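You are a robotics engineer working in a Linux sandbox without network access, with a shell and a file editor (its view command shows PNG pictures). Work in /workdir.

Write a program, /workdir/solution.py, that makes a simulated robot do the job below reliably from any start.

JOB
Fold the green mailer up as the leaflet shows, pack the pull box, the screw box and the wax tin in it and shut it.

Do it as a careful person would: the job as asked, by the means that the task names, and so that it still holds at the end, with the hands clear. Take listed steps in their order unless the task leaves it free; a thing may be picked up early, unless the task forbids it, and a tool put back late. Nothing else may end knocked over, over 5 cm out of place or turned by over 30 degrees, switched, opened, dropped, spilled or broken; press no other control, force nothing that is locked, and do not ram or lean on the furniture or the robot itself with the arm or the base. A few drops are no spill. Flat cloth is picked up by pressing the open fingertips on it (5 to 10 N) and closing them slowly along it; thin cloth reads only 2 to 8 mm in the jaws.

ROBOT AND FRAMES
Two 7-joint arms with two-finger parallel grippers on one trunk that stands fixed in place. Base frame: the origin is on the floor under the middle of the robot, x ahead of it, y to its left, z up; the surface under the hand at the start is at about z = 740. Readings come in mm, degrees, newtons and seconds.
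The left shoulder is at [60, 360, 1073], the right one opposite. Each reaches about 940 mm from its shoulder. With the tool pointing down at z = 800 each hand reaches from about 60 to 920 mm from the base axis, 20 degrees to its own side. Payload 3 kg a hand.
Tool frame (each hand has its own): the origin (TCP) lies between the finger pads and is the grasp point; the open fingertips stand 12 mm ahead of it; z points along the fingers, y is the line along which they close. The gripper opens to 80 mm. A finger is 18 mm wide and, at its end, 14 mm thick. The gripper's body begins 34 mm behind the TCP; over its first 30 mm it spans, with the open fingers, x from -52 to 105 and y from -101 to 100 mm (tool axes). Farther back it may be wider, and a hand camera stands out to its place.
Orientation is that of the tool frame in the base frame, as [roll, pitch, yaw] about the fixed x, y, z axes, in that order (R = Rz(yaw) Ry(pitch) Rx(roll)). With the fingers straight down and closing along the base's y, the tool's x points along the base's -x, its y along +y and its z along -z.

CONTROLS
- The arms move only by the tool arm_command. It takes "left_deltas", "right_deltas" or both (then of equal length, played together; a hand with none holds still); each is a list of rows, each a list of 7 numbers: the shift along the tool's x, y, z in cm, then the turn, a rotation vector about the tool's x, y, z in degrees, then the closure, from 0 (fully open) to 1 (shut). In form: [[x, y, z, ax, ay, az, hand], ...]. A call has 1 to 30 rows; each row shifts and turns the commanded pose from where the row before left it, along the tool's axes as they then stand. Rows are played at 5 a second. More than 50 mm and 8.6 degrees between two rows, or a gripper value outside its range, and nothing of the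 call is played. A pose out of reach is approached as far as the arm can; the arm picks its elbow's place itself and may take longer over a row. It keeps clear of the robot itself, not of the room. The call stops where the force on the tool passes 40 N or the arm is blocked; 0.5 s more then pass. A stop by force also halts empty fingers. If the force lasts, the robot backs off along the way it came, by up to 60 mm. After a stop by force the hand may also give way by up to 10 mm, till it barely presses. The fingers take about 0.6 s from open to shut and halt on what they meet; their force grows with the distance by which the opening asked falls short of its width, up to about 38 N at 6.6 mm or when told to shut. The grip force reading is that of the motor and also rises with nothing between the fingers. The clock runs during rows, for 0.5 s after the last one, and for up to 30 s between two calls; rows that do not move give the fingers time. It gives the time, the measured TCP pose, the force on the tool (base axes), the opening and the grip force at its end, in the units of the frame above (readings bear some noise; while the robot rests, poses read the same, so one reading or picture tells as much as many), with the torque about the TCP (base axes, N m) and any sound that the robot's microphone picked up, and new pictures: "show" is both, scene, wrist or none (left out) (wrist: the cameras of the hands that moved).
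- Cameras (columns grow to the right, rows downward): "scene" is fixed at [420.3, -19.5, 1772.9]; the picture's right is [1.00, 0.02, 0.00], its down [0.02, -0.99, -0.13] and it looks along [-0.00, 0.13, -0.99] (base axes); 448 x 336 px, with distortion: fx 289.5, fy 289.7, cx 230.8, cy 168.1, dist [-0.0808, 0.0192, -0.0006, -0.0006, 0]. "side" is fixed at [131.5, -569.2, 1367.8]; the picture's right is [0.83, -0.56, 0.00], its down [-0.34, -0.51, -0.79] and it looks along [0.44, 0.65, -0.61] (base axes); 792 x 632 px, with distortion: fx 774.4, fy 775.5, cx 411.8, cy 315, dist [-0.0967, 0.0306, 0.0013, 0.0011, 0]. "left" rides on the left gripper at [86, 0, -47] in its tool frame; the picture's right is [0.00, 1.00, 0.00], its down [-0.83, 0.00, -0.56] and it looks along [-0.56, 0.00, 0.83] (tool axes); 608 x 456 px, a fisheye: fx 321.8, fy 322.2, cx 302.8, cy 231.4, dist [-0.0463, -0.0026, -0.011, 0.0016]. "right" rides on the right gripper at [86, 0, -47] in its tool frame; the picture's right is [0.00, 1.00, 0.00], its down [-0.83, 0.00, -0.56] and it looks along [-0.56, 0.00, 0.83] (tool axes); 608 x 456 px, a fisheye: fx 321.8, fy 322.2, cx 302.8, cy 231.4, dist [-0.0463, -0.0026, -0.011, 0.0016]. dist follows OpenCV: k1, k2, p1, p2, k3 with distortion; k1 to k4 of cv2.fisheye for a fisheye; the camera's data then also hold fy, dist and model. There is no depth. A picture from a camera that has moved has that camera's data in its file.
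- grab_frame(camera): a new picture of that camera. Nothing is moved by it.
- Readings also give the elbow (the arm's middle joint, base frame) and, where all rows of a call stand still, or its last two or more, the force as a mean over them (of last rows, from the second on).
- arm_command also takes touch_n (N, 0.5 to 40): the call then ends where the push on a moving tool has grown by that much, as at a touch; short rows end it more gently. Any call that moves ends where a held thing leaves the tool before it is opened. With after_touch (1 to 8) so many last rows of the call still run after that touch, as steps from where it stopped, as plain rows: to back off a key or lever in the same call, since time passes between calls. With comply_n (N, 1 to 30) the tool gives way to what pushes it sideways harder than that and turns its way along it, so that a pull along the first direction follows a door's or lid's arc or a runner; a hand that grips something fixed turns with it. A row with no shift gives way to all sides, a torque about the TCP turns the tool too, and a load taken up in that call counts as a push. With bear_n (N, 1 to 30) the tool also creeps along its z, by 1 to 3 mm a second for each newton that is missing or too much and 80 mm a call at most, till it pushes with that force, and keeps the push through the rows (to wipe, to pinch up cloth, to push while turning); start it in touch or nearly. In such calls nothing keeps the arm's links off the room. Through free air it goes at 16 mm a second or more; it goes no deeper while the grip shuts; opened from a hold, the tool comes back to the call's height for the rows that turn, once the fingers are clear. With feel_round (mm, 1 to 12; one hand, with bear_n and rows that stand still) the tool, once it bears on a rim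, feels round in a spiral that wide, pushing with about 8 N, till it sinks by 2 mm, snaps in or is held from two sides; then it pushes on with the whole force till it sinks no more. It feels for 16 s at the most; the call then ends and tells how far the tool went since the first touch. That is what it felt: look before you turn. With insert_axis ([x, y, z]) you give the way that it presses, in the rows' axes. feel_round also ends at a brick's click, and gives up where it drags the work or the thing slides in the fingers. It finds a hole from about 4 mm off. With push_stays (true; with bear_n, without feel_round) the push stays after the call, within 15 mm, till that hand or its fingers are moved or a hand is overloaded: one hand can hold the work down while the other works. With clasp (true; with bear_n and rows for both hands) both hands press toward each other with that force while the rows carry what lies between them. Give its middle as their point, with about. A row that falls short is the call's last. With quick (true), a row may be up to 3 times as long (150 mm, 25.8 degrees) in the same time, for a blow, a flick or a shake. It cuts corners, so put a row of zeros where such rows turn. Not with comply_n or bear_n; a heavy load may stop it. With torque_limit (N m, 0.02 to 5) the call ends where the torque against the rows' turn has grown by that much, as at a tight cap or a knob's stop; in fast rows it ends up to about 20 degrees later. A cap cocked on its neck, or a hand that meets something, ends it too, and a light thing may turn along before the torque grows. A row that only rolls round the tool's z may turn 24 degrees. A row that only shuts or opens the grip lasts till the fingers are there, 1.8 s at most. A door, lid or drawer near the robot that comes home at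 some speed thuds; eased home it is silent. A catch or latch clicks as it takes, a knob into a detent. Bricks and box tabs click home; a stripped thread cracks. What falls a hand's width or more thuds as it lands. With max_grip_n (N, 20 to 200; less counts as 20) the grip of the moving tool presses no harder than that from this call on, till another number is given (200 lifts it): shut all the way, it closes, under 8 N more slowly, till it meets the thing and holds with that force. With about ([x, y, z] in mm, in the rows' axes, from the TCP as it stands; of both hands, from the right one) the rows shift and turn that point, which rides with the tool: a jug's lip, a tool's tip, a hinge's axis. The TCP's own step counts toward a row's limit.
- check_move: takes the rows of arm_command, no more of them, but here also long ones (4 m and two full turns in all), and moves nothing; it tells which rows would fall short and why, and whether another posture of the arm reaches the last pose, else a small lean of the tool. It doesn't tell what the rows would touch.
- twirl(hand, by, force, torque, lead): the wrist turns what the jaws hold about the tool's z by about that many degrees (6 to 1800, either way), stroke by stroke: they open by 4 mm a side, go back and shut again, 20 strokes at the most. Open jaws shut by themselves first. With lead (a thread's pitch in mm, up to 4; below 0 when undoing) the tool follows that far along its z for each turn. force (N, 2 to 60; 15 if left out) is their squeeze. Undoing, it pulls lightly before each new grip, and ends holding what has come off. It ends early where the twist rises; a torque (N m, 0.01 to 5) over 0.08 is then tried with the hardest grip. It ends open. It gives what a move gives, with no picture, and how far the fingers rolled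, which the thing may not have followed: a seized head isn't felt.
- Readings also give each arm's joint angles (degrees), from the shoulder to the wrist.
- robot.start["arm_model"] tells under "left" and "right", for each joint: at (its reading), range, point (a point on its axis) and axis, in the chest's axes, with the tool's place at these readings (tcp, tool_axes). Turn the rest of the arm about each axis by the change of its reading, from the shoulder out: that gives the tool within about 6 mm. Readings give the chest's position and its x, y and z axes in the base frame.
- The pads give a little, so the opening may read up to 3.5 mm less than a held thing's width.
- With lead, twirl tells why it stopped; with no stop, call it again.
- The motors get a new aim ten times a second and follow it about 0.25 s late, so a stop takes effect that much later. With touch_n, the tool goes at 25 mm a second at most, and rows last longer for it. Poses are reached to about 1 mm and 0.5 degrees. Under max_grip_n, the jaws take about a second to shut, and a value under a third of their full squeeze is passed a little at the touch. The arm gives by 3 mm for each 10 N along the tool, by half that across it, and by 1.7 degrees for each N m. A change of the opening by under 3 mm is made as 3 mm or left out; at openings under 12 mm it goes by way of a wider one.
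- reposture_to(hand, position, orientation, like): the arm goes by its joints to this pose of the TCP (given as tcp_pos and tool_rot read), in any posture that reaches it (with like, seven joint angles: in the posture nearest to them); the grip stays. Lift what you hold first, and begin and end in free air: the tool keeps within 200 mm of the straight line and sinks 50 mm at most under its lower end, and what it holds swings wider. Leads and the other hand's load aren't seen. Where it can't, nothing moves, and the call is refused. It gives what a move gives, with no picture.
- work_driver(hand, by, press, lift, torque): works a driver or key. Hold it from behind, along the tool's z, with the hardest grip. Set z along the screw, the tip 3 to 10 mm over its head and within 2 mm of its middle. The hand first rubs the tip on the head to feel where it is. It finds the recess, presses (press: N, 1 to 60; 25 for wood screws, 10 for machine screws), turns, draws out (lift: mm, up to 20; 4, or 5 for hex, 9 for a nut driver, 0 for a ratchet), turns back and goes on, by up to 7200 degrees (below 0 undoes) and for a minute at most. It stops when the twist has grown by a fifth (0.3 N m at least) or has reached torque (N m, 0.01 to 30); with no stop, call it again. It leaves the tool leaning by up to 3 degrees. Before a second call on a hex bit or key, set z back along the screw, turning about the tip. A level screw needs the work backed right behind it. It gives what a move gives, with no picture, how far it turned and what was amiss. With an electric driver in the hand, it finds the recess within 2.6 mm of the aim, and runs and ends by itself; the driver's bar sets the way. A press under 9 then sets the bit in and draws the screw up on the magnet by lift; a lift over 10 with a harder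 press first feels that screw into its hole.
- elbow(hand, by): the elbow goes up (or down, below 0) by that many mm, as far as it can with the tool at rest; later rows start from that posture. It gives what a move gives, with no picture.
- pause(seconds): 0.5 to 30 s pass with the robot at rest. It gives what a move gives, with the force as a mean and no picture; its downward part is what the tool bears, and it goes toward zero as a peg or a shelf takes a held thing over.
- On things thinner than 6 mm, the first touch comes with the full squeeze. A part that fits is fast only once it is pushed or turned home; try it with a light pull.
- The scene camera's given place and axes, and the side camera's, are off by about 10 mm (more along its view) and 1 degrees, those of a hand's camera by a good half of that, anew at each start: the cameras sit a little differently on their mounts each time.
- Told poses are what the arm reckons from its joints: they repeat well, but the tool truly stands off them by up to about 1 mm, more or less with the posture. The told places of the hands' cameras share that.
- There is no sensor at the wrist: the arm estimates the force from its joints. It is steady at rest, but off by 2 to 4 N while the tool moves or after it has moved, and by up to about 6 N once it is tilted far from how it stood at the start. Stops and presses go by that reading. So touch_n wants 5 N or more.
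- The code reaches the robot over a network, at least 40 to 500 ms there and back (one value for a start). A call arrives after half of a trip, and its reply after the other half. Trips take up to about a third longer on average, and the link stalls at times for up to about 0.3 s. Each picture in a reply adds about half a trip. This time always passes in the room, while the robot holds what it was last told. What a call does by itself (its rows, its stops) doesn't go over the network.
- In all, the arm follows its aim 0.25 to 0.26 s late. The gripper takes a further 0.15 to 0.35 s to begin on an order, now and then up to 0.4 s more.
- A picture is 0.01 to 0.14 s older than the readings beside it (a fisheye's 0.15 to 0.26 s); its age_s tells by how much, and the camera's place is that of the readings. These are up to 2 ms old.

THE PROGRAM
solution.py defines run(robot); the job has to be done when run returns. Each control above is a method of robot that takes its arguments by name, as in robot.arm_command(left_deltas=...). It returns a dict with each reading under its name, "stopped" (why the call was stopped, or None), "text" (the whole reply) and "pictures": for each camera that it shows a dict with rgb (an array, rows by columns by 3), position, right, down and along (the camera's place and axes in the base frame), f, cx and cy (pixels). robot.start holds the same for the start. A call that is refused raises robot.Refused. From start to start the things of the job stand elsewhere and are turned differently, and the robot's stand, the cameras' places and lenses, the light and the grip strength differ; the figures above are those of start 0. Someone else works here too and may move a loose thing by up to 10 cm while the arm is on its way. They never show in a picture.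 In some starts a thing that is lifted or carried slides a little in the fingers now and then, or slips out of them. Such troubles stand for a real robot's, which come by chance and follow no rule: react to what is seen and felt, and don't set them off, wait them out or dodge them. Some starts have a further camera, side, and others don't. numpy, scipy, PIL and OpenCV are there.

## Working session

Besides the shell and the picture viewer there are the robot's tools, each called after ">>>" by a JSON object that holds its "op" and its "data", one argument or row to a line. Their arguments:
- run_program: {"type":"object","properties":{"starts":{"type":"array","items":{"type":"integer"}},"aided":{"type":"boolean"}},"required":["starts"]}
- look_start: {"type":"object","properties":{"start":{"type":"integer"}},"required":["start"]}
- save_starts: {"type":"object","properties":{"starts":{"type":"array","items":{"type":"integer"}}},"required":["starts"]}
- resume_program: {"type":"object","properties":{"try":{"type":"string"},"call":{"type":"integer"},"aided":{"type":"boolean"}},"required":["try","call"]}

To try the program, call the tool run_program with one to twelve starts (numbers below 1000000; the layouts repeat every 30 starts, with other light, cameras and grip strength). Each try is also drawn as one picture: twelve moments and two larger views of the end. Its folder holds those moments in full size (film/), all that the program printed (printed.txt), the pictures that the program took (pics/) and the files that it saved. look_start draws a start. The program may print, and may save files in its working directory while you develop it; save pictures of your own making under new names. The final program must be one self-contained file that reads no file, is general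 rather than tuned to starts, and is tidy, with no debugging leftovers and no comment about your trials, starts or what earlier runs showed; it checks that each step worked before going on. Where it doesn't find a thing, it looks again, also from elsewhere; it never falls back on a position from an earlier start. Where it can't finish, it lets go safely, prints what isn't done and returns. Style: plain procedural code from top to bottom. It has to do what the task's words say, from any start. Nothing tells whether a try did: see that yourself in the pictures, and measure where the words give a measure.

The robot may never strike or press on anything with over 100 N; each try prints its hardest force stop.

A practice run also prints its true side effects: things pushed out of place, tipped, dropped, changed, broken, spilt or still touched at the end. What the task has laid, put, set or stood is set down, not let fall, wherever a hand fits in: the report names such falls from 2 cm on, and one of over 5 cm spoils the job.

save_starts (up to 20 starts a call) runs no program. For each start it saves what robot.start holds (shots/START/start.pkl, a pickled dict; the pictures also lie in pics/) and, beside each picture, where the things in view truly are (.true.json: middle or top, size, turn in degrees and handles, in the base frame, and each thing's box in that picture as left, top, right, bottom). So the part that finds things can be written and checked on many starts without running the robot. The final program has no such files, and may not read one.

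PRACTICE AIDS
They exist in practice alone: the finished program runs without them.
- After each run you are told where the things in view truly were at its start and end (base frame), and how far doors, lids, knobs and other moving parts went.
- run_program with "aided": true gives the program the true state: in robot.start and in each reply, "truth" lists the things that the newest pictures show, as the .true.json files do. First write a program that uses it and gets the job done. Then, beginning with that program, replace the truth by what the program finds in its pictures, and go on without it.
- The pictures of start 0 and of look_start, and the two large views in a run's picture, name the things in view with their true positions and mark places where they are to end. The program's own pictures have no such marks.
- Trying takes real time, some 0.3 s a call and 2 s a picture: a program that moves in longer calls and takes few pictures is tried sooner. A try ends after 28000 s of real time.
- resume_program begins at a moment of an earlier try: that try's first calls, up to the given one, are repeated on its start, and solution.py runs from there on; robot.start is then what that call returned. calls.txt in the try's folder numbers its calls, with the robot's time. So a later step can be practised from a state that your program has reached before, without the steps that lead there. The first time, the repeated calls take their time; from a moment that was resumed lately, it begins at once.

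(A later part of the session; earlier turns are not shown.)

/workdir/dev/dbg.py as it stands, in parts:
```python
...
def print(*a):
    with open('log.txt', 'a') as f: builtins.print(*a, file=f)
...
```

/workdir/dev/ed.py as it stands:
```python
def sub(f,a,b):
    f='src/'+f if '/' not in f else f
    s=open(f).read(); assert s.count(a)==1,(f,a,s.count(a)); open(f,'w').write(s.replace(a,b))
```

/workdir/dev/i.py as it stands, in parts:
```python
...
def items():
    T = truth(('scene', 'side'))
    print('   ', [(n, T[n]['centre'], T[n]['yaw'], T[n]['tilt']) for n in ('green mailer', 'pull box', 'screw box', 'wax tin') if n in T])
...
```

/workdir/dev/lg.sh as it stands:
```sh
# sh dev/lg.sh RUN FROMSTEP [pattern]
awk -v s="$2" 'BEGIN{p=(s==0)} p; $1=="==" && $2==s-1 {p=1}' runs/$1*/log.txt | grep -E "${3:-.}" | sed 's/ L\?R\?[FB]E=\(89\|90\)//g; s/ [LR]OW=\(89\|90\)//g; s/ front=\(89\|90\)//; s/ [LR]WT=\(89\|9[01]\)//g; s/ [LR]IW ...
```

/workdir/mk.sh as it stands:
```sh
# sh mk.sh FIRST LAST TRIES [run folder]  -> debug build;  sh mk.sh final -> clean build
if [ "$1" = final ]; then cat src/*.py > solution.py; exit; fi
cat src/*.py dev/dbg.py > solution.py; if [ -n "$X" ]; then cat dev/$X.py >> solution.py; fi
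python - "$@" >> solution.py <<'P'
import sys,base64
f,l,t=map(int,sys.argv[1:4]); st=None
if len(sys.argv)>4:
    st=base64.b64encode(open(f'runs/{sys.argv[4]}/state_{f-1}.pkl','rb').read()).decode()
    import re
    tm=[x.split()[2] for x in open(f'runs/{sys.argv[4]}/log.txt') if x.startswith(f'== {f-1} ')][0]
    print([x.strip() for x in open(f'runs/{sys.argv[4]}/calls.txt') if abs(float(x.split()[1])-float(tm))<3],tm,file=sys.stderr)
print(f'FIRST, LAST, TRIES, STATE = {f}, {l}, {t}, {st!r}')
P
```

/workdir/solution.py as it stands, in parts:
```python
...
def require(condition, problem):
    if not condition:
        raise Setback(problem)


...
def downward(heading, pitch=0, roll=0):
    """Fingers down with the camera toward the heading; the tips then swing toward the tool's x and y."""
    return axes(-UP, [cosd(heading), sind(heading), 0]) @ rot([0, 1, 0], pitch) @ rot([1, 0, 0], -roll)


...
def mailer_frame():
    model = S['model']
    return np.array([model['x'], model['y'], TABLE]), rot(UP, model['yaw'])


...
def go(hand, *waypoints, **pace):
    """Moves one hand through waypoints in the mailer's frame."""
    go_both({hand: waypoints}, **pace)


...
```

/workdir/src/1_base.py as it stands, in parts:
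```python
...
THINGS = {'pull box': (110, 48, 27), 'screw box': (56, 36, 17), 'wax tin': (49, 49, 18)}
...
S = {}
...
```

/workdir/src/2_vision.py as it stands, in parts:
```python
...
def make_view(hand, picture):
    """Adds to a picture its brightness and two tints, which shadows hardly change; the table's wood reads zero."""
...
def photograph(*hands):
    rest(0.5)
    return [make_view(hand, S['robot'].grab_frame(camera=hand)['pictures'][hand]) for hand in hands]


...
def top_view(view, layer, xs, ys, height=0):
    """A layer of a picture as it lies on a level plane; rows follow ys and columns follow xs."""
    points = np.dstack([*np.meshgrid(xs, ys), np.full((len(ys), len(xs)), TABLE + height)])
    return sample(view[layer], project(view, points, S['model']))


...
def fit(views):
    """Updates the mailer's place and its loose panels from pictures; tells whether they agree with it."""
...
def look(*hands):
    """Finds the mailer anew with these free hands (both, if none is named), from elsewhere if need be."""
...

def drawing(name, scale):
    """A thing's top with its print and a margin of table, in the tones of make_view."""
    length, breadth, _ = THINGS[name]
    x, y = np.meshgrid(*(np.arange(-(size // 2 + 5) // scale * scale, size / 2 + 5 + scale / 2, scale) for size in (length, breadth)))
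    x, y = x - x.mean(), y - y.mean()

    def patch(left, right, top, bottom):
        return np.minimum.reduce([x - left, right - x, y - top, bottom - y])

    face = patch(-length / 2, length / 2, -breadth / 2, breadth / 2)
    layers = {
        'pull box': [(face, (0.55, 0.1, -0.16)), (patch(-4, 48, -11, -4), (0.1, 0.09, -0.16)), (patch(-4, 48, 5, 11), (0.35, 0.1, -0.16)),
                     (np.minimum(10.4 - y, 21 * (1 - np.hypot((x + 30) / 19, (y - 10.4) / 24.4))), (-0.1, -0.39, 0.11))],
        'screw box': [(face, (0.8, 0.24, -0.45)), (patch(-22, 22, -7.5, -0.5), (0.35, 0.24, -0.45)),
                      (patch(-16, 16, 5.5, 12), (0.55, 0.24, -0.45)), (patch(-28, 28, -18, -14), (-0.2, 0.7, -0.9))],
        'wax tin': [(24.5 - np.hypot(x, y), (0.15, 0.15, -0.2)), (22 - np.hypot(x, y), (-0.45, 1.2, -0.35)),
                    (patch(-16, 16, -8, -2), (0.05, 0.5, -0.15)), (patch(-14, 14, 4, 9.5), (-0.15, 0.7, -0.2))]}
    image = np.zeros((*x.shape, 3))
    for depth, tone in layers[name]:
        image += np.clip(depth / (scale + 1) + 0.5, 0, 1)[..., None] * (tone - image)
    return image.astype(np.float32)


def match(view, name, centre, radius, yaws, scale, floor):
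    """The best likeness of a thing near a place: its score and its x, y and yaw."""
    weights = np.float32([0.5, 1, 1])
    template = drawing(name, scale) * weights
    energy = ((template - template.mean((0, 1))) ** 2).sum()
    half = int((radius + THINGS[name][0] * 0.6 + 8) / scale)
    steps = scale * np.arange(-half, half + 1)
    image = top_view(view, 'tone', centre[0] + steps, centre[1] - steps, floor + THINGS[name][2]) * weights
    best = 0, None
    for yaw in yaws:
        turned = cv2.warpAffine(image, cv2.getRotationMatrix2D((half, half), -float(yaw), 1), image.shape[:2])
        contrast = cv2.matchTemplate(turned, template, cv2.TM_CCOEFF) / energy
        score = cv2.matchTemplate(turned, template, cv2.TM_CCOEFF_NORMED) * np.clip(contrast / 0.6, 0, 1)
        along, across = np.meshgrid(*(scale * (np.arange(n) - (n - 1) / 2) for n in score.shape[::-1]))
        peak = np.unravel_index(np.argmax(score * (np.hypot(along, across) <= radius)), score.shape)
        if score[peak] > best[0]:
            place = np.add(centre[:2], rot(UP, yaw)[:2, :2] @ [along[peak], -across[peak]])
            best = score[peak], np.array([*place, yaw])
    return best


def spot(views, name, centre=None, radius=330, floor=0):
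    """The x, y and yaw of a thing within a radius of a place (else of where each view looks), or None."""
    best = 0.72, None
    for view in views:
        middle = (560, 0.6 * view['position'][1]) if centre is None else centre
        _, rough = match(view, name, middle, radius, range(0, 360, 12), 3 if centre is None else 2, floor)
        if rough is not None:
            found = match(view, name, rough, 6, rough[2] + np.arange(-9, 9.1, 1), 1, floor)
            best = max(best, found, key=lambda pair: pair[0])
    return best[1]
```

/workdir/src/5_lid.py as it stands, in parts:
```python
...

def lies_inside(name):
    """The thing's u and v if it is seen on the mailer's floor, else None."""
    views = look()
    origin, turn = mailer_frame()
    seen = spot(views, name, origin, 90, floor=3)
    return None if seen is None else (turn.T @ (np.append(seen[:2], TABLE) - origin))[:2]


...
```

```bash
cd /workdir; sh dev/lg.sh 055 0 "fit|spot|TEXT|Could|==" | cut -c1-190; sh dev/lg.sh 055 10 | tail -22 | cut -c1-120
```

```text
  fit v101 q=1.03 (474.7,-0.1,3.9) back=69 lid=1 flap=0 LFE=-23 RFE=-23 | (476,0,742,4,t0) LFE=-23 RFE=-23
  fit v102 q=1.06 (475.0,-0.2,4.0) back=70 lid=-0 flap=1 LFE=-23 RFE=-23 | (475,0,741,4,t0) back=70 LFE=-23 RFE=-23
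  TEXT 557.6 heard: click, click
  fit v104 q=1.00 (473.5,-1.5,3.4) lid=2 flap=1 RFE=-23 | (474,-1,741,3,t0) LWT=93 LIW=86 RFE=-23
== 5 580.1
  fit v105 q=1.06 (473.6,-1.0,3.3) lid=2 flap=1 RFE=-23 | (474,-1,742,4,t0) back=91 LWT=93 LIW=86 RFE=-23
  TEXT 708.5 heard: click, click
  fit v107 q=1.03 (473.9,-0.8,3.2) lid=0 flap=1 | (474,-1,741,3,t0) LWT=93 LIW=87 RWT=93 RIW=86
== 6 728.3
  fit v109 q=1.04 (475.0,-0.7,3.2) lid=-4 flap=1 RW=88 | (474,-1,741,3,t0) LWT=93 LIW=87 RW=88 RWT=93 RIW=86
== 7 792.2
  fit v111 q=1.01 (475.6,-1.3,2.9) lid=-3 flap=1 RW=88 LW=94 | (475,-1,741,3,t0) LW=88 LWT=92 LIW=87 RW=88 RWT=93 RIW=87
== 8 854.4
  fit v113 q=1.05 (475.8,-2.0,3.3) RW=90 LW=91 lid=-60 flap=59 | (475,-2,741,3,t0) LW=88 RW=88 RWT=93 RIW=87
== 9 918.1
  spot v114 pull box [678. 439.  -1.] [0.87] | ([679.0, 440.0, 753.0], -1.0, 0)
  fit v116 q=1.04 (478.5,-2.0,3.4) RW=89 LW=90 lid=-60 flap=59 | (478,-2,741,3,t0) LW=88 RW=88 RWT=93 RIW=87
  spot v116 pull box None [0.59, 0.52] | ([507.0, -1.0, 756.0], -87.0, 0)
Could not pack the pull box: the pull box does not lie at the back wall ['run:1282', 'pack_pull_box:1110', 'require:32']
  925 approach:650 l(227.4,428.2,102.6) w73.8 F2 (475,-2,741,3,t0) back=90 lid=-60 flap=60 LW=88 RW=88 RWT=93 RIW=87
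  926 approach:651 l(227.2,428.3,102.3) w73.8 F2 (475,-2,741,3,t0) back=90 lid=-60 flap=60 LW=88 RW=88 RWT=93 RIW=87
  spot v114 pull box [678. 439.  -1.] [0.87] | ([679.0, 440.0, 753.0], -1.0, 0)
  928 pick:667 l(227.5,428.5,56.5) w73.8 F4 (475,-2,741,3,t0) back=90 lid=-60 flap=60 LW=88 RW=88 RWT=93 RIW=87
  929 pick:668 l(227.5,428.6,26.5) w73.8 F4 (475,-2,741,3,t0) back=90 lid=-60 flap=60 LW=88 RW=88 RWT=93 RIW=87
  931 pick:669 l(227.4,428.8,26.4) w46.8 F4 (475,-2,741,3,t0) back=90 lid=-60 flap=60 LW=88 RW=88 RWT=93 RIW=87
  932 pick:671 l(226.9,428.9,51.6) w46.8 F2 (475,-2,741,3,t0) back=90 lid=-60 flap=60 LW=88 RW=88 RWT=93 RIW=87
  936 bring_in:1081 l(-19.8,209.9,51.5) w46.8 F2 (475,-2,741,3,t0) back=90 lid=-60 LW=88 RW=88 RWT=93
  939 bring_in:1082 l(-11.7,-0.1,106.3) w46.8 F3 (475,-2,741,3,t0) back=90 lid=-60 RWT=93 RIW=87
  942 pack_pull_box:1102 l(5.6,0.2,40.2) w46.8 F4 (475,-2,741,3,t0) back=90 RWT=93 RIW=87
  943 pack_pull_box:1103 l(5.5,0.2,40.2) w53.8 F4 (475,-2,741,3,t0) back=90 RWT=93 RIW=87
  946 pack_pull_box:1104 l(-20.4,0.2,138.5) w53.8 F1 (475,-2,741,3,t0) back=90 lid=-60 RW=88 RWT=93 RIW=87
  950 pack_pull_box:1105 l(-31.7,-0.2,68.9) w47.8 F3 (475,-2,741,3,t0) back=90 RWT=93 RIW=87
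  951 pack_pull_box:1106 l(-32.0,0.1,31.4) w47.8 F3 (475,-2,741,3,t0) back=90 RWT=93 RIW=87
  954 pack_pull_box:1107 l(-7.7,0.3,32.0) w47.8 F4 (478,-2,741,3,t0) back=90 RWT=93 RIW=87
  955 pack_pull_box:1108 l(-20.9,0.2,198.0) w47.8 F3 (478,-2,741,3,t0) back=90 lid=-60 flap=60 LW=88 RW=88 RWT=93 RIW=87
  fit v116 q=1.04 (478.5,-2.0,3.4) RW=89 LW=90 lid=-60 flap=59 | (478,-2,741,3,t0) LW=88 RW=88 RWT=93 RIW=87
  spot v116 pull box None [0.59, 0.52] | ([507.0, -1.0, 756.0], -87.0, 0)
Could not pack the pull box: the pull box does not lie at the back wall ['run:1282', 'pack_pull_box:1110', 'require:32']
```

View /workdir/runs/055_start14/film.png

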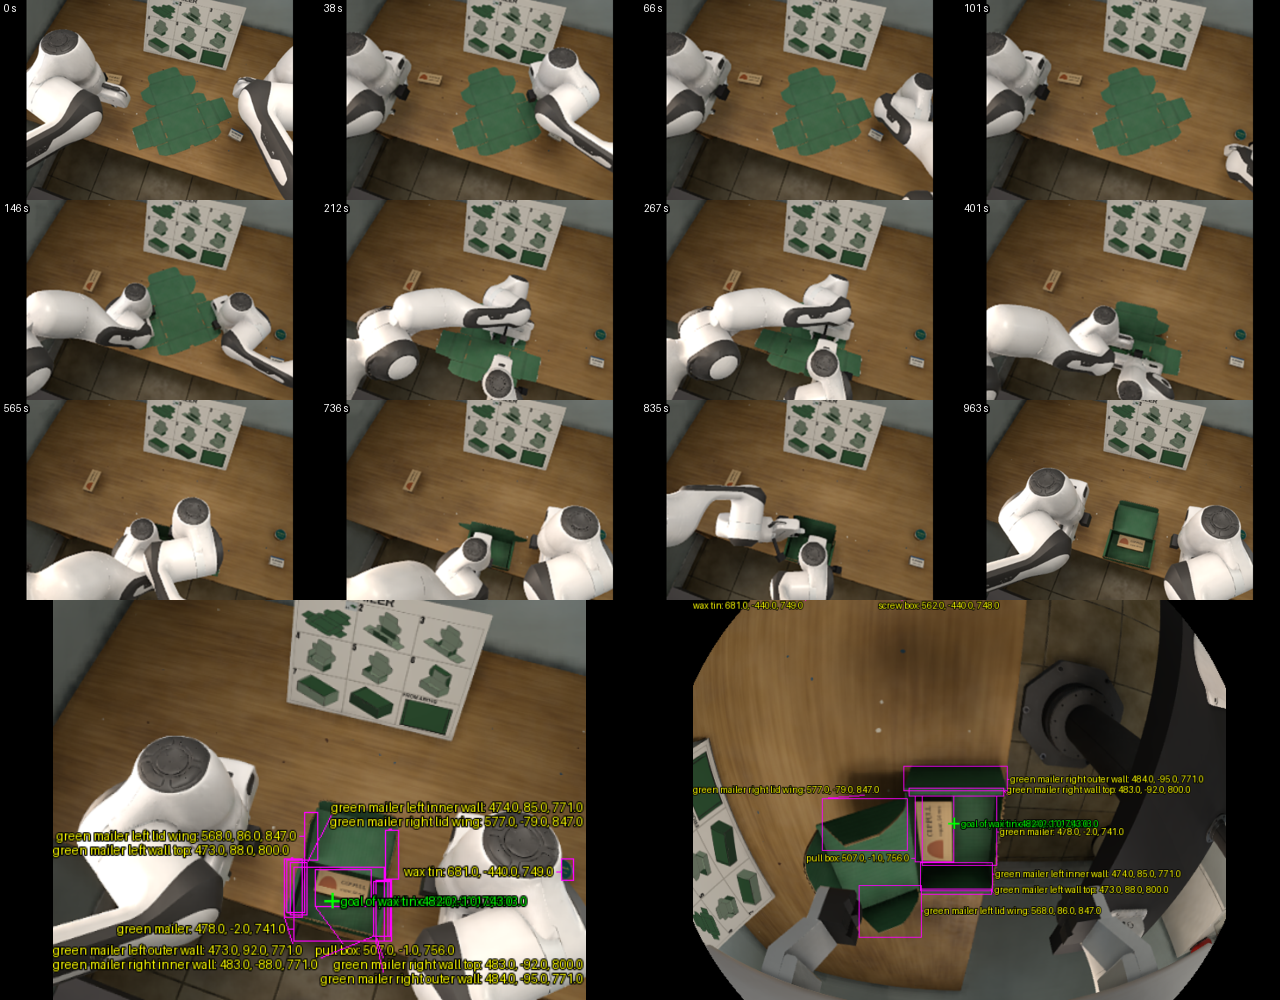

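```bash
cd /workdir; cat > /tmp/e.py <<'P'
import sys; sys.path.insert(0,'dev')
from ed import sub
sub('5_lid.py','''def lies_inside(name):
    """The thing's u and v if it is seen on the mailer's floor, else None."""
    views = look()
    origin, turn = mailer_frame()
''','''def lies_inside(hand, name):
    """The thing's u and v if it is seen on the mailer's floor from straight above, else None."""
    go(hand, ([70, 0, 215], downward(180), 80))
    views = photograph(hand)
    require(fit(views), 'the mailer does not look as it should')
    origin, turn = mailer_frame()
''')
s=open('src/5_lid.py').read().replace('lies_inside(name)','lies_inside(hand, name)'); open('src/5_lid.py','w').write(s)
sub('2_vision.py','''def drawing(name, scale):
    """A thing's top with its print and a margin of table, in the tones of make_view."""''','''def drawing(name, scale, ground):
    """A thing's top with its print and a margin of what it lies on, in the tones of make_view."""''')
sub('2_vision.py','image = np.zeros((*x.shape, 3))','image = np.full((*x.shape, 3), ground, float)')
sub('2_vision.py','template = drawing(name, scale) * weights','template = drawing(name, scale, (-1.2, 1.2, -0.3) if floor else 0) * weights')
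P
python /tmp/e.py; sh mk.sh 10 13 1 055_start14; sed -i 's/best = 0.72, None/best = 0.5, None/' solution.py
```

```text
['384 915.7 s reposture_to', '385 917.0 s arm_command', '386 918.1 s pause', '387 918.2 s grab_frame', '388 918.3 s grab_frame'] 918.1
```

>>> {"op": "resume_program", "data": {
  "try": "055_start14",
  "call": 388,
  "aided": true
}}

```text
start 14: the program ran to its end; ended at 1035 s after 77 calls; force stops 0; side effects: none; picture: runs/056_start14/film.png
truly, at the start (base frame, mm): green mailer middle [614.0, -21.0, 741.0], turned -53.0 degrees; pull box middle [714.0, 364.0, 753.0], turned -85.0 degrees; green mailer inside top [617.0, -19.0, 743.0], turned -53.0 degrees; screw box middle [625.0, -254.0, 748.0], turned -103.0 degrees; wax tin middle [741.0, -304.0, 749.0], turned -94.0 degrees; green mailer right front ear middle [615.0, -164.0, 741.0], turned to -0.0 degrees (shut 90.0, open 0.0); green mailer right inner wall middle [727.0, -171.0, 741.0], turned to 0.0 degrees (shut 90.0, open 0.0); green mailer right wall top middle [708.0, -146.0, 741.0], turned to 0.0 degrees (shut 90.0, open 0.0); green mailer right outer wall middle [688.0, -119.0, 741.0], turned to -0.0 degrees (shut 90.0, open 0.0); green mailer left inner wall middle [500.0, 129.0, 741.0], turned to 0.0 degrees (shut 90.0, open 0.0); green mailer left wall top middle [520.0, 103.0, 741.0], turned to 0.0 degrees (shut 90.0, open 0.0); green mailer left back ear middle [612.0, 121.0, 741.0], turned to 0.0 degrees (shut 90.0, open 0.0); green mailer left outer wall middle [540.0, 77.0, 741.0], turned to -0.0 degrees (shut 90.0, open 0.0); green mailer front wall middle [545.0, -73.0, 741.0], turned to 0.0 degrees (shut 90.0, open 0.0); green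 mailer left lid wing middle [688.0, 165.0, 741.0], turned to 0.0 degrees (shut 90.0, open 0.0); green mailer right back ear middle [751.0, -62.0, 741.0], turned to 0.0 degrees (shut 90.0, open 0.0)
truly, at the end (base frame, mm): green mailer middle [484.0, -1.0, 741.0], turned -87.0 degrees; pull box middle [515.0, -1.0, 756.0], turned -87.0 degrees; green mailer inside top [488.0, -1.0, 743.0], turned -87.0 degrees; screw box middle [472.0, -28.0, 751.0], turned -88.0 degrees; wax tin middle [463.0, 26.0, 752.0], turned -120.0 degrees; green mailer tuck flap middle [635.0, 7.0, 881.0], turned to 60.0 degrees (shut 90.0, open 0.0); green mailer lid middle [588.0, 4.0, 828.0], turned to -59.9 degrees (shut 90.0, open 0.0); green mailer left lid wing middle [574.0, 86.0, 847.0], turned to 87.8 degrees (shut 90.0, open 0.0); green mailer right lid wing middle [582.0, -79.0, 847.0], turned to 88.1 degrees (shut 90.0, open 0.0); green mailer back wall middle [540.0, 2.0, 771.0], turned to 89.9 degrees (shut 90.0, open 0.0); green mailer left wall top middle [479.0, 89.0, 800.0], turned to 91.3 degrees (shut 90.0, open 0.0); green mailer right wall top middle [489.0, -91.0, 800.0], turned to 92.6 degrees (shut 90.0, open 0.0); green mailer left back ear middle [511.0, 91.0, 770.0], turned to 89.5 degrees (shut 90.0, open 0.0); green mailer right back ear middle [520.0, -89.0, 770.0], turned to 89.5 degrees (shut 90.0, open 0.0); green mailer left inner wall middle [480.0, 85.0, 771.0], turned to 88.0 degrees (shut 90.0, open 0.0); green mailer right inner wall middle [488.0, -87.0, 771.0], turned to 86.7 degrees (shut 90.0, open 0.0)
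truly, parts that move: green mailer right front ear turns from 90 (shut) to 0 (open) degrees: -0 at the start, -22.8 to 146.7 on the way, 89.5 at the end; green mailer right inner wall turns from 90 (shut) to 0 (open) degrees: 0 at the start, -1.1 to 109.6 on the way, 86.7 at the end; green mailer right wall top turns from 90 (shut) to 0 (open) degrees: 0 at the start, -1.2 to 98.1 on the way, 92.6 at the end; green mailer right outer wall turns from 90 (shut) to 0 (open) degrees: -0 at the start, -0.1 to 90.4 on the way, 89.5 at the end; green mailer left inner wall turns from 90 (shut) to 0 (open) degrees: 0 at the start, -0.8 to 109 on the way, 88 at the end; green mailer left wall top turns from 90 (shut) to 0 (open) degrees: 0 at the start, -0.7 to 98.1 on the way, 91.3 at the end; green mailer left back ear turns from 90 (shut) to 0 (open) degrees: 0 at the start, 0 to 135.2 on the way, 89.5 at the end; green mailer left outer wall turns from 90 (shut) to 0 (open) degrees: -0 at the start, -0 to 90.5 on the way, 89.5 at the end
Could not pack the wax tin: the wax tin does not lie clear of the front wall
```

```bash
cd /workdir; sh dev/lg.sh 056 0 "fit|spot|TEXT|Could|==" | cut -c1-190; sh dev/lg.sh 056 11 "pack_in|shut_lid|swing_lid" | cut -c1-150
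```

```text
  fit v101 q=1.08 (475.6,-2.1,3.2) RW=90 LW=90 lid=-60 flap=59 | (475,-2,741,3,t0) LW=88 RW=88 RWT=93 RIW=87
  spot v102 pull box [678. 439.  -1.] [0.88] | ([679.0, 440.0, 753.0], -1.0, 0)
  fit v103 q=0.97 (479.0,-2.4,3.4) RW=87 LW=87 lid=-62 flap=58 | (479,-2,741,3,t0) back=90 lid=-60 flap=60 LW=88 RW=88 RWT=93 RIW=87
  spot v103 pull box [507.1  -1.5 274. ] [0.83] | ([508.0, -1.0, 756.0], -87.0, 0)
== 10 960.2
  fit v105 q=1.05 (479.3,-1.8,3.3) RW=89 LW=91 lid=-60 flap=59 | (479,-2,741,3,t0) LW=88 RW=88 RWT=93 RIW=87
  spot v106 screw box [ 560.  -440.2  271. ] [0.88] | ([562.0, -440.0, 748.0], -90.0, 0)
  fit v107 q=0.96 (482.3,-0.9,3.6) RW=87 LW=86 lid=-62 flap=58 | (482,-1,741,4,t0) back=90 lid=-60 flap=60 LW=88 RW=88 RWT=93 RIW=87
  spot v107 screw box [468.  -28.6 273. ] [0.69] | ([471.0, -29.0, 751.0], -87.0, 0)
== 11 996.5
  fit v109 q=1.05 (482.5,-1.8,3.6) RW=90 LW=90 lid=-60 flap=59 | (482,-1,741,4,t0) LW=88 RW=88 RWT=93 RIW=87
  spot v110 wax tin [ 680. -440.  266.] [0.94] | ([681.0, -440.0, 749.0], -94.0, 0)
  fit v111 q=0.99 (483.9,-0.8,2.9) RW=88 LW=86 lid=-62 flap=58 | (484,-1,741,3,t0) back=90 lid=-60 flap=60 LW=88 RW=88 RWT=93 RIW=87
  spot v111 wax tin None [0.5] | ([463.0, 26.0, 752.0], -120.0, 0)
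Could not pack the wax tin: the wax tin does not lie clear of the front wall ['run:1284', 'pack_in_front:1132', 'require:32']
  986 pack_in_front:1125 r(-20.3,-19.1,60.9) w55.4 F3 (479,-2,741,3,t0) back=90 RWT=93 RIW=87
  989 pack_in_front:1126 r(-9.8,-26.8,32.7) w55.4 F2 (482,-1,741,4,t0) back=90 RWT=93 RIW=87
  990 pack_in_front:1127 r(-11.8,-26.4,32.6) w55.4 F3 (482,-1,741,4,t0) back=90 RWT=93 RIW=87
  991 pack_in_front:1128 r(-11.7,-26.4,32.6) w61.4 F3 (482,-1,741,4,t0) back=90 RWT=93 RIW=87
  993 pack_in_front:1129 r(-11.6,-26.7,72.3) w61.4 F3 (482,-1,741,4,t0) back=90 lid=-60 RWT=93 RIW=87
  994 pack_in_front:1130 r(-19.9,-27.1,199.9) w61.4 F3 (482,-1,741,4,t0) back=90 lid=-60 flap=60 LW=88 RW=88 RWT=93 RIW=87
  1024 pack_in_front:1125 r(-14.5,21.5,62.0) w47.5 F2 (482,-1,741,4,t0) back=90 RWT=93 RIW=87
  1028 pack_in_front:1126 r(-16.4,30.4,33.2) w47.5 F1 (484,-1,741,3,t0) back=90 RWT=93 RIW=87
  1028 pack_in_front:1127 r(-17.3,29.8,32.9) w47.5 F3 (484,-1,741,3,t0) back=90 RWT=93 RIW=87
  1030 pack_in_front:1128 r(-18.2,29.6,33.1) w54.5 F4 (484,-1,741,3,t0) back=90 RWT=93 RIW=87
  1031 pack_in_front:1129 r(-18.3,29.1,73.5) w54.5 F2 (484,-1,741,3,t0) back=90 lid=-60 RWT=93 RIW=87
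  1033 pack_in_front:1130 r(-20.1,29.5,200.0) w54.5 F2 (484,-1,741,3,t0) back=90 lid=-60 flap=60 LW=88 RW=88 RWT=93
Could not pack the wax tin: the wax tin does not lie clear of the front wall ['run:1284', 'pack_in_front:1132', 'require:32']
```

```bash
cd /workdir; cat > /tmp/v.py <<'P'
import pickle,sys,cv2,numpy as np
exec(''.join(open(f'src/{f}').read() for f in ('1_base.py','2_vision.py')))
d=pickle.load(open('runs/056_start14/v111.pkl','rb')); S['model']=d['model']
v=make_view(d['hand'],d['pic']); v['rgb']=d['pic']['rgb']
xs=np.arange(410,560,.25); ys=np.arange(100,-100,-.25)
a=top_view(v,'rgb',xs,ys,21); t=top_view(v,'tone',xs,ys,21)
cv2.imwrite('view/a.png',np.hstack([np.clip(255*(a/255.)**.6,0,255).astype(np.uint8)[...,::-1],np.clip(128+t*[60,80,120],0,255).astype(np.uint8)[...,::-1]]))
for n,p in dict(floor=(450,-70),floor2=(455,65),tin=(462,42),rim=(463,49.5),screw=(480,-28),pull=(530,20)).items(): print(n,top_view(v,'tone',np.array([p[0]]),np.array([p[1]]),21).round(2))
P
python /tmp/v.py
```

```text
floor [[[-1.07  0.74 -0.04]]]
floor2 [[[-0.67  0.79 -0.07]]]
tin [[[ 0.07  0.42 -0.37]]]
rim [[[ 0.61  0.23 -0.4 ]]]
screw [[[ 0.36  0.21 -0.37]]]
pull [[[ 0.06  0.08 -0.12]]]
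```

View /workdir/view/a.png

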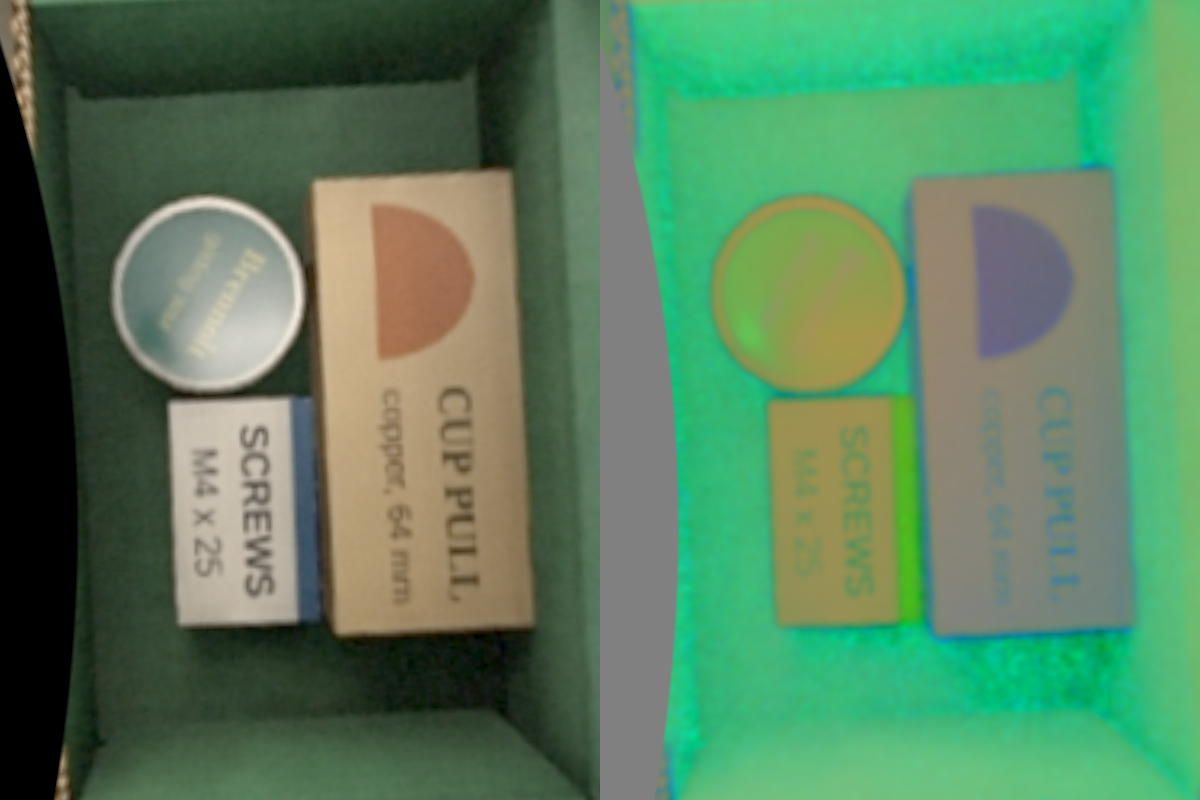

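```bash
cd /workdir; cat > /tmp/v.py <<'P'
import pickle,sys,cv2,glob,numpy as np
exec(''.join(open(f'src/{f}').read() for f in ('1_base.py','2_vision.py')))
rows=[]
for f in sorted(glob.glob('runs/04[124]_*/v0[01]*.pkl'))+['runs/056_start14/v110.pkl','runs/056_start14/v111.pkl']:
    d=pickle.load(open(f,'rb')); t=d['truth'].get('wax tin')
    if not t: continue
    S['model']=d['model']
    try: v=make_view(d['hand'],d['pic'])
    except Setback: continue
    c=t['centre']; h=c[2]+9-740
    xs=np.arange(-30,30.1,1)
    im=top_view(v,'tone',c[0]+xs,c[1]-xs,h); r=np.hypot(*np.meshgrid(xs,xs))
    if np.abs(im).sum(-1).min()==0: continue
    dist=np.linalg.norm(v['position']-c)
    if dist<480: print(f[5:],int(dist),*(np.median(im[m],0).round(2) for m in (r<20,(r>22.5)&(r<24),r>27.5)))
P
python /tmp/v.py | awk 'NR%2==0' | tail -24
```

```text
042_start0/v003.pkl 348 [-0.15  0.55 -0.33] [-0.13  0.04 -0.11] [-0.11  0.   -0.03]
042_start0/v007.pkl 399 [-0.16  0.76 -0.35] [-0.06  0.16 -0.23] [-0.02  0.01 -0.02]
042_start0/v010.pkl 155 [-0.47  1.44 -0.34] [-0.23  0.21 -0.31] [-0.14 -0.02  0.05]
042_start14/v001.pkl 472 [-0.35  1.1  -0.26] [-0.08  0.22 -0.2 ] [-0.02 -0.    0.02]
042_start14/v007.pkl 421 [-0.26  0.94 -0.32] [-0.02  0.21 -0.29] [-0.02  0.02 -0.03]
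044_start0/v001.pkl 447 [ 0.13  0.47 -0.32] [ 0.15  0.07 -0.16] [ 0.17  0.02 -0.07]
044_start0/v005.pkl 427 [-0.01  0.49 -0.38] [-0.05  0.04 -0.13] [-0.    0.01 -0.03]
044_start0/v008.pkl 156 [-0.5   1.39 -0.34] [-0.1   0.2  -0.28] [-0.2  -0.03  0.05]
044_start0/v010.pkl 155 [-0.49  1.4  -0.33] [-0.16  0.19 -0.28] [-0.15 -0.02  0.04]
044_start14/v005.pkl 445 [-0.2   0.65 -0.32] [-0.16  0.13 -0.23] [-0.07  0.02 -0.04]
044_start14/v008.pkl 157 [-0.71  1.44 -0.36] [-0.32  0.21 -0.25] [-0.34 -0.01  0.03]
044_start14/v010.pkl 281 [ 0.84  0.32 -0.49] [ 0.51  0.26 -0.44] [ 0.11  0.05 -0.12]
056_start14/v110.pkl 156 [-0.63  1.37 -0.32] [-0.22  0.16 -0.25] [-0.22 -0.02  0.04]
```

```bash
cd /workdir; sed -i 's/(-1.2, 1.2, -0.3) if floor/(-1, 0.8, -0.05) if floor/' src/2_vision.py; cat > /tmp/v.py <<'P'
import pickle,sys,cv2,glob,numpy as np
exec(''.join(open(f'src/{f}').read() for f in ('1_base.py','2_vision.py')))
for f in ('v103','v107','v111'):
    d=pickle.load(open(f'runs/056_start14/{f}.pkl','rb')); S['model']=d['model']; v=make_view(d['hand'],d['pic'])
    for name in THINGS:
        _,r=match(v,name,(482,0),90,range(0,360,12),2,3); print(f,name,match(v,name,r,6,r[2]+np.arange(-9,9.1),1,3),d['truth'].get(name,{}).get('centre'))
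P
python /tmp/v.py
```

```text
v103 pull box (np.float32(0.87299854), array([507.33349719,  -2.36350553, 273.        ])) [508.0, -1.0, 756.0]
v103 screw box (np.float32(0.46760428), array([504.93024353,  41.99756405,   4.        ])) [562.0, -440.0, 748.0]
v103 wax tin (np.float32(0.06681106), array([510.9998477 , -33.98254759, 181.        ])) [681.0, -440.0, 749.0]
v107 pull box (np.float32(0.8230549), array([5.12187056e+02, 1.20558377e-01, 2.74000000e+02])) [513.0, -1.0, 756.0]
v107 screw box (np.float32(0.8107756), array([468.86168987, -27.57810956, 273.        ])) [471.0, -29.0, 751.0]
v107 wax tin (np.float32(0.11309145), array([473.7052579 , -32.17992516, 271.        ])) [681.0, -440.0, 749.0]
v111 pull box (np.float32(0.8101064), array([514.24692214,  -0.68536926, 273.        ])) [515.0, -1.0, 756.0]
v111 screw box (np.float32(0.7980005), array([469.90444008, -28.42001812, 273.        ])) [472.0, -28.0, 751.0]
v111 wax tin (np.float32(0.44525358), array([462.02290388,  27.0945419 , 278.        ])) [463.0, 26.0, 752.0]
```

```bash
cd /workdir; cat > /tmp/e.py <<'P'
import sys; sys.path.insert(0,'dev')
from ed import sub
sub('2_vision.py','''def drawing(name, scale, ground):
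    """A thing's top with its print and a margin of what it lies on, in the tones of make_view."""''','''def drawing(name, scale, inside=False, glare=False):
    """A thing's top with its print and a margin of the table or the mailer's floor, in the tones of make_view."""''')
sub('2_vision.py','image = np.full((*x.shape, 3), ground, float)','image = np.full((*x.shape, 3), (-1, 0.8, -0.05) if inside else 0.0)')
sub('2_vision.py','''    for depth, tone in layers[name]:
''','''    for depth, tone in [(layers[name][0][0], (0.3, 0.4, -0.4))] if glare else layers[name]:
''')
sub('2_vision.py','def match(view, name, centre, radius, yaws, scale, floor):','def match(view, name, centre, radius, yaws, scale, inside=False, glare=False):')
sub('2_vision.py','drawing(name, scale, (-1, 0.8, -0.05) if floor else 0) * weights','drawing(name, scale, inside, glare) * weights')
sub('2_vision.py','floor + THINGS[name][2]) * weights','3 * inside + THINGS[name][2]) * weights')
sub('2_vision.py','''def spot(views, name, centre=None, radius=330, floor=0):''','''def spot(views, name, centre=None, radius=330, inside=False, glare=False):''')
sub('2_vision.py','best = 0.72, None','best = 0.6 if inside else 0.72, None')
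sub('2_vision.py','3 if centre is None else 2, floor)','3 if centre is None else 2, inside, glare)')
sub('2_vision.py','np.arange(-9, 9.1, 1), 1, floor)','np.arange(-9, 9.1, 1), 1, inside, glare)')
P
python /tmp/e.py;  cat > /tmp/v.py <<'P'
import pickle,sys,cv2,glob,numpy as np
exec(''.join(open(f'src/{f}').read() for f in ('1_base.py','2_vision.py')))
for f in ('v103','v107','v111'):
    d=pickle.load(open(f'runs/056_start14/{f}.pkl','rb')); S['model']=d['model']; v=make_view(d['hand'],d['pic'])
    for c,rad in (((482,0),90),((462,28),20)):
        name='wax tin'
        _,r=match(v,name,c,rad,range(0,360,12),2,True,True); print(f,name,r is not None and match(v,name,r,6,r[2]+np.arange(-9,9.1),1,True,True),d['truth'].get(name,{}).get('centre'))
P
python /tmp/v.py
```

```text
v103 wax tin (np.float32(0.48400015), array([511.04722807, -37.20243622,  94.        ])) [681.0, -440.0, 749.0]
v103 wax tin (np.float32(0.10270064), array([486.76413631,  33.17143836, 111.        ])) [681.0, -440.0, 749.0]
v107 wax tin (np.float32(0.4402569), array([463.32325453, -34.18266878, 267.        ])) [681.0, -440.0, 749.0]
v107 wax tin (np.float32(0.04629504), array([453.67804694,  30.14323034,  93.        ])) [681.0, -440.0, 749.0]
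v111 wax tin (np.float32(0.7452708), array([461.08462133,  26.96159837,  97.        ])) [463.0, 26.0, 752.0]
v111 wax tin (np.float32(0.74490434), array([461.1253717 ,  26.92026627, 277.        ])) [463.0, 26.0, 752.0]
```

```bash
cd /workdir; cat > /tmp/e.py <<'P'
import sys; sys.path.insert(0,'dev')
from ed import sub
sub('5_lid.py','''    seen = spot(views, name, origin, 90, floor=3)
''','''    seen = spot(views, name, origin, 90, inside=True)
    if seen is None and name == 'wax tin':
        seen = spot(views, name, origin, 90, inside=True, glare=True)
''')
P
python /tmp/e.py; sh mk.sh 12 13 1 056_start14
```

```text
['436 994.2 s arm_command', '437 995.4 s arm_command', '438 996.5 s pause', '439 996.5 s grab_frame', '440 997.7 s arm_command'] 996.5
```

>>> {"op": "resume_program", "data": {
  "try": "056_start14",
  "call": 439,
  "aided": true
}}

```text
start 14: the program ran to its end; ended at 1129 s after 65 calls; force stops 2, the hardest at 55 N; side effects: none; picture: runs/057_start14/film.png
truly, at the start (base frame, mm): green mailer middle [614.0, -21.0, 741.0], turned -53.0 degrees; pull box middle [714.0, 364.0, 753.0], turned -85.0 degrees; green mailer inside top [617.0, -19.0, 743.0], turned -53.0 degrees; screw box middle [625.0, -254.0, 748.0], turned -103.0 degrees; wax tin middle [741.0, -304.0, 749.0], turned -94.0 degrees; green mailer right front ear middle [615.0, -164.0, 741.0], turned to -0.0 degrees (shut 90.0, open 0.0); green mailer right inner wall middle [727.0, -171.0, 741.0], turned to 0.0 degrees (shut 90.0, open 0.0); green mailer right wall top middle [708.0, -146.0, 741.0], turned to 0.0 degrees (shut 90.0, open 0.0); green mailer right outer wall middle [688.0, -119.0, 741.0], turned to -0.0 degrees (shut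 90.0, open 0.0); green mailer left inner wall middle [500.0, 129.0, 741.0], turned to 0.0 degrees (shut 90.0, open 0.0); green mailer left wall top middle [520.0, 103.0, 741.0], turned to 0.0 degrees (shut 90.0, open 0.0); green mailer left back ear middle [612.0, 121.0, 741.0], turned to 0.0 degrees (shut 90.0, open 0.0); green mailer left outer wall middle [540.0, 77.0, 741.0], turned to -0.0 degrees (shut 90.0, open 0.0); green mailer front wall middle [545.0, -73.0, 741.0], turned to 0.0 degrees (shut 90.0, open 0.0); green mailer left lid wing middle [688.0, 165.0, 741.0], turned to 0.0 degrees (shut 90.0, open 0.0); green mailer right back ear middle [751.0, -62.0, 741.0], turned to 0.0 degrees (shut 90.0, open 0.0)
truly, at the end (base frame, mm): green mailer middle [480.0, -4.0, 741.0], turned -87.0 degrees; green mailer inside top [484.0, -4.0, 743.0], turned -87.0 degrees; screw box middle [462.0, -253.0, 748.0], turned -87.0 degrees; wax tin middle [459.0, 25.0, 752.0], turned -121.0 degrees; green mailer right wall top middle [484.0, -94.0, 800.0], turned to 92.6 degrees (shut 90.0, open 0.0); green mailer left wall top middle [475.0, 86.0, 801.0], turned to 90.1 degrees (shut 90.0, open 0.0); green mailer right lid wing middle [484.0, -86.0, 776.0], turned to 89.0 degrees (shut 90.0, open 0.0); green mailer right outer wall middle [484.0, -97.0, 771.0], turned to 89.5 degrees (shut 90.0, open 0.0); green mailer left lid wing middle [476.0, 79.0, 777.0], turned to 89.0 degrees (shut 90.0, open 0.0); green mailer left outer wall middle [475.0, 90.0, 771.0], turned to 89.5 degrees (shut 90.0, open 0.0); green mailer right inner wall middle [484.0, -90.0, 771.0], turned to 86.8 degrees (shut 90.0, open 0.0); green mailer left inner wall middle [476.0, 83.0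, 772.0], turned to 89.2 degrees (shut 90.0, open 0.0); green mailer lid middle [480.0, -4.0, 798.0], turned to 91.3 degrees (shut 90.0, open 0.0); green mailer back wall middle [536.0, -1.0, 771.0], turned to 91.1 degrees (shut 90.0, open 0.0); green mailer front wall middle [423.0, -6.0, 771.0], turned to 89.3 degrees (shut 90.0, open 0.0); green mailer tuck flap middle [426.0, -6.0, 770.0], turned to 88.3 degrees (shut 90.0, open 0.0)
truly, parts that move: green mailer right front ear turns from 90 (shut) to 0 (open) degrees: -0 at the start, -0 to 89.5 on the way, 89.5 at the end; green mailer right inner wall turns from 90 (shut) to 0 (open) degrees: 0 at the start, 0 to 86.8 on the way, 86.8 at the end; green mailer right wall top turns from 90 (shut) to 0 (open) degrees: 0 at the start, 0 to 92.6 on the way, 92.6 at the end; green mailer right outer wall turns from 90 (shut) to 0 (open) degrees: -0 at the start, -0 to 89.5 on the way, 89.5 at the end; green mailer left inner wall turns from 90 (shut) to 0 (open) degrees: 0 at the start, 0 to 89.2 on the way, 89.2 at the end; green mailer left wall top turns from 90 (shut) to 0 (open) degrees: 0 at the start, 0 to 91.4 on the way, 90.1 at the end; green mailer left back ear turns from 90 (shut) to 0 (open) degrees: 0 at the start, 0 to 89.5 on the way, 89.5 at the end; green mailer left outer wall turns from 90 (shut) to 0 (open) degrees: -0 at the start, -0 to 90 on the way, 89.5 at the end
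Could not shut the lid: the lid does not stay shut
```

```bash
cd /workdir; sh dev/lg.sh 057 0 "fit|spot|TEXT|Could|==" | cut -c1-190; sh dev/lg.sh 057 13 | sed 's/RWT=93//; s/RIW=87//' | cut -c1-150
```

```text
  fit v101 q=1.04 (479.2,-2.0,3.5) RW=89 LW=91 lid=-60 flap=59 | (479,-2,741,3,t0) back=90 lid=-60 flap=60 LW=88 RW=88 RWT=93 RIW=87
  spot v102 wax tin [ 680. -440.  266.] [0.94] | ([681.0, -440.0, 749.0], -94.0, 0)
  fit v103 q=0.96 (480.8,-0.7,2.6) RW=87 LW=86 lid=-62 flap=59 | (481,-1,741,3,t0) back=90 lid=-60 flap=60 LW=88 RW=88 RWT=93 RIW=87
  spot v103 wax tin None [0.43] | ([460.0, 27.0, 752.0], -121.0, 0)
  spot v103 wax tin [458.5  27.3   3. ] [0.78] | ([460.0, 27.0, 752.0], -121.0, 0)
== 12 1031.9
  fit v105 q=1.04 (481.1,-1.4,2.6) RW=89 LW=91 lid=-60 flap=59 | (481,-1,741,3,t0) back=90 lid=-60 flap=60 LW=88 RW=88 RWT=93 RIW=87
  fit v107 q=1.08 (479.6,-3.9,2.7) lid=83 | (480,-4,741,3,t0) back=91 lid=91 flap=88 LW=89 RW=89 RWT=93 RIW=87
Could not shut the lid: the lid does not stay shut ['run:1286', 'shut_lid:1179', 'require:32']
  fit v105 q=1.04 (481.1,-1.4,2.6) RW=89 LW=91 lid=-60 flap=59 | (481,-1,741,3,t0) back=90 lid=-60 flap=60 LW=88 RW=88  
  1047 take_side_wall:1029 l(-49.0,89.6,92.4) w43.8 F4 (481,-1,741,3,t0) back=90 lid=-60 LW=88 RW=88  
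  1048 take_side_wall:1030 l(-29.3,90.3,52.1) w43.8 F5 (481,-1,741,3,t0) back=90 lid=-60 LW=88 RW=88  
  1050 take_side_wall:1031 l(-29.4,90.3,52.2) w9.4 F5 (481,-1,741,3,t0) back=90 lid=-60 LW=88 RW=88  
  1051 take_side_wall:1033 l(-29.3,90.0,52.2) w9.4 F14 (481,-1,741,3,t0) back=90 lid=-60 LW=88 RW=88  
  1055 shut_lid:1159 l(-29.1,89.8,51.7) w9.4 F13 (481,-2,741,3,t0) back=90 lid=-60 LW=88 RW=88  
  1056 shut_lid:1159 l(-29.1,89.8,51.7) w9.4 F14 (482,-2,741,3,t0) back=90 lid=-60 LW=88 RW=88  
  1058 shut_lid:1160 l(-29.2,89.8,51.6) w9.4 F12 r(207.9,-35.0,156.6) w41.6 F3 (481,-2,741,3,t0) back=90 lid=-60 flap=60 LW=88 RW=88  
  1060 shut_lid:1161 l(-29.2,89.7,51.6) w9.4 F13 r(174.9,-35.1,163.8) w41.5 F4 (481,-2,741,3,t0) back=90 lid=-57 flap=74 LW=88 RW=88  
  1065 swing_lid:1149 l(-29.2,89.7,51.5) w9.4 F13 r(19.2,-35.2,173.4) w41.7 F5 (481,-2,741,3,t0) back=91 lid=14 flap=87 LW=88 RW=88  
  1066 leave_side_wall:1037 l(-29.2,89.6,51.5) w9.4 F5 r(19.4,-35.3,173.2) w41.7 F5 (481,-2,742,3,t0) back=91 lid=14 flap=87 LW=88 RW=88  
  1067 leave_side_wall:1038 l(-29.3,89.6,51.5) w32.5 F5 r(19.4,-35.3,173.2) w41.7 F5 (481,-2,741,3,t0) back=91 lid=14 flap=87 LW=88 RW=88  
  1071 leave_side_wall:1040 l(30.8,290.1,182.2) w32.5 F2 r(19.4,-35.3,173.2) w41.7 F5 (481,-2,741,3,t0) back=91 lid=14 flap=87 LW=88 RW=88  
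  1074 swing_lid:1149 l(30.7,290.0,182.1) w32.5 F2 r(-29.9,-34.9,131.0) w41.6 F5 (485,-2,741,4,t0) back=91 lid=46 flap=84 LW=88 RW=88  
  1075 shut_lid:1166 l(30.4,290.2,200.0) w32.5 F1 r(-29.8,-35.0,130.9) w41.6 F5 (485,-2,741,4,t0) back=91 lid=46 flap=83 LW=88 RW=88  
  1077 shut_lid:1166 l(90.1,260.1,200.2) w32.5 F4 r(-29.8,-35.0,131.0) w41.7 F3 (486,-2,741,4,t0) back=91 lid=47 flap=82 LW=88 RW=88  
  1078 shut_lid:1166 l(89.9,260.0,200.2) w80.0 F4 r(-29.8,-35.0,131.0) w41.7 F3 (486,-2,741,4,t0) back=91 lid=47 flap=82 LW=88 RW=88  
  1081 shut_lid:1167 l(100.5,20.0,54.0) w80.0 F3 r(-29.8,-34.9,131.0) w41.7 F4 (486,-2,741,4,t0) back=91 lid=47 flap=81 LW=88 RW=88  
  1083 shut_lid:1168 l(73.1,20.0,55.0) w80.0 F5 r(-30.1,-34.9,131.1) w41.7 F4 (482,-3,741,3,t0) back=91 lid=45 flap=88 LW=88 RW=88  
  1087 shut_lid:1169 l(72.7,19.8,54.7) w80.0 F5 r(-35.0,-35.1,92.0) w42.8 F8 (482,-3,741,4,t0) back=91 lid=67 flap=104 LW=88 RW=88  
  1091 shut_lid:1171 l(72.3,19.7,54.6) w80.0 F4 r(-64.0,-34.9,63.7) w79.8 F6 (480,-4,741,3,t0) back=91 lid=91 flap=88 LW=89 RW=89  
  1112 shut_lid:1172 l(72.3,19.7,54.6) w80.0 F4 r(-64.0,-34.9,63.7) w79.8 F5 (480,-4,741,3,t0) back=91 lid=91 flap=88 LW=89 RW=89  
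  1114 shut_lid:1173 l(112.4,250.2,124.5) w80.0 F3 r(-64.0,-34.9,63.7) w79.7 F5 (480,-4,741,3,t0) back=91 lid=91 flap=88 LW=89 RW=89  
  1115 shut_lid:1174 l(112.5,250.4,124.3) w80.0 F2 r(-63.9,-34.6,75.1) w79.8 F1 (480,-4,741,3,t0) back=91 lid=91 flap=88 LW=89 RW=89  
  1118 shut_lid:1175 l(112.5,250.6,124.3) w80.0 F2 r(-14.6,-185.0,235.2) w79.8 F1 (480,-4,741,3,t0) back=91 lid=91 LW=89 RW=89  
  1118 look:437 l(112.5,250.5,124.4) w80.0 F2 (480,-4,741,3,t0) back=91 lid=91 LW=89 RW=89  
  1124 look:437 l(112.2,250.5,124.7) w80.0 F3 (480,-4,741,3,t0) back=91 lid=91 LW=89 RW=89  
  fit v107 q=1.08 (479.6,-3.9,2.7) lid=83 | (480,-4,741,3,t0) back=91 lid=91 flap=88 LW=89 RW=89  
Could not shut the lid: the lid does not stay shut ['run:1286', 'shut_lid:1179', 'require:32']
```

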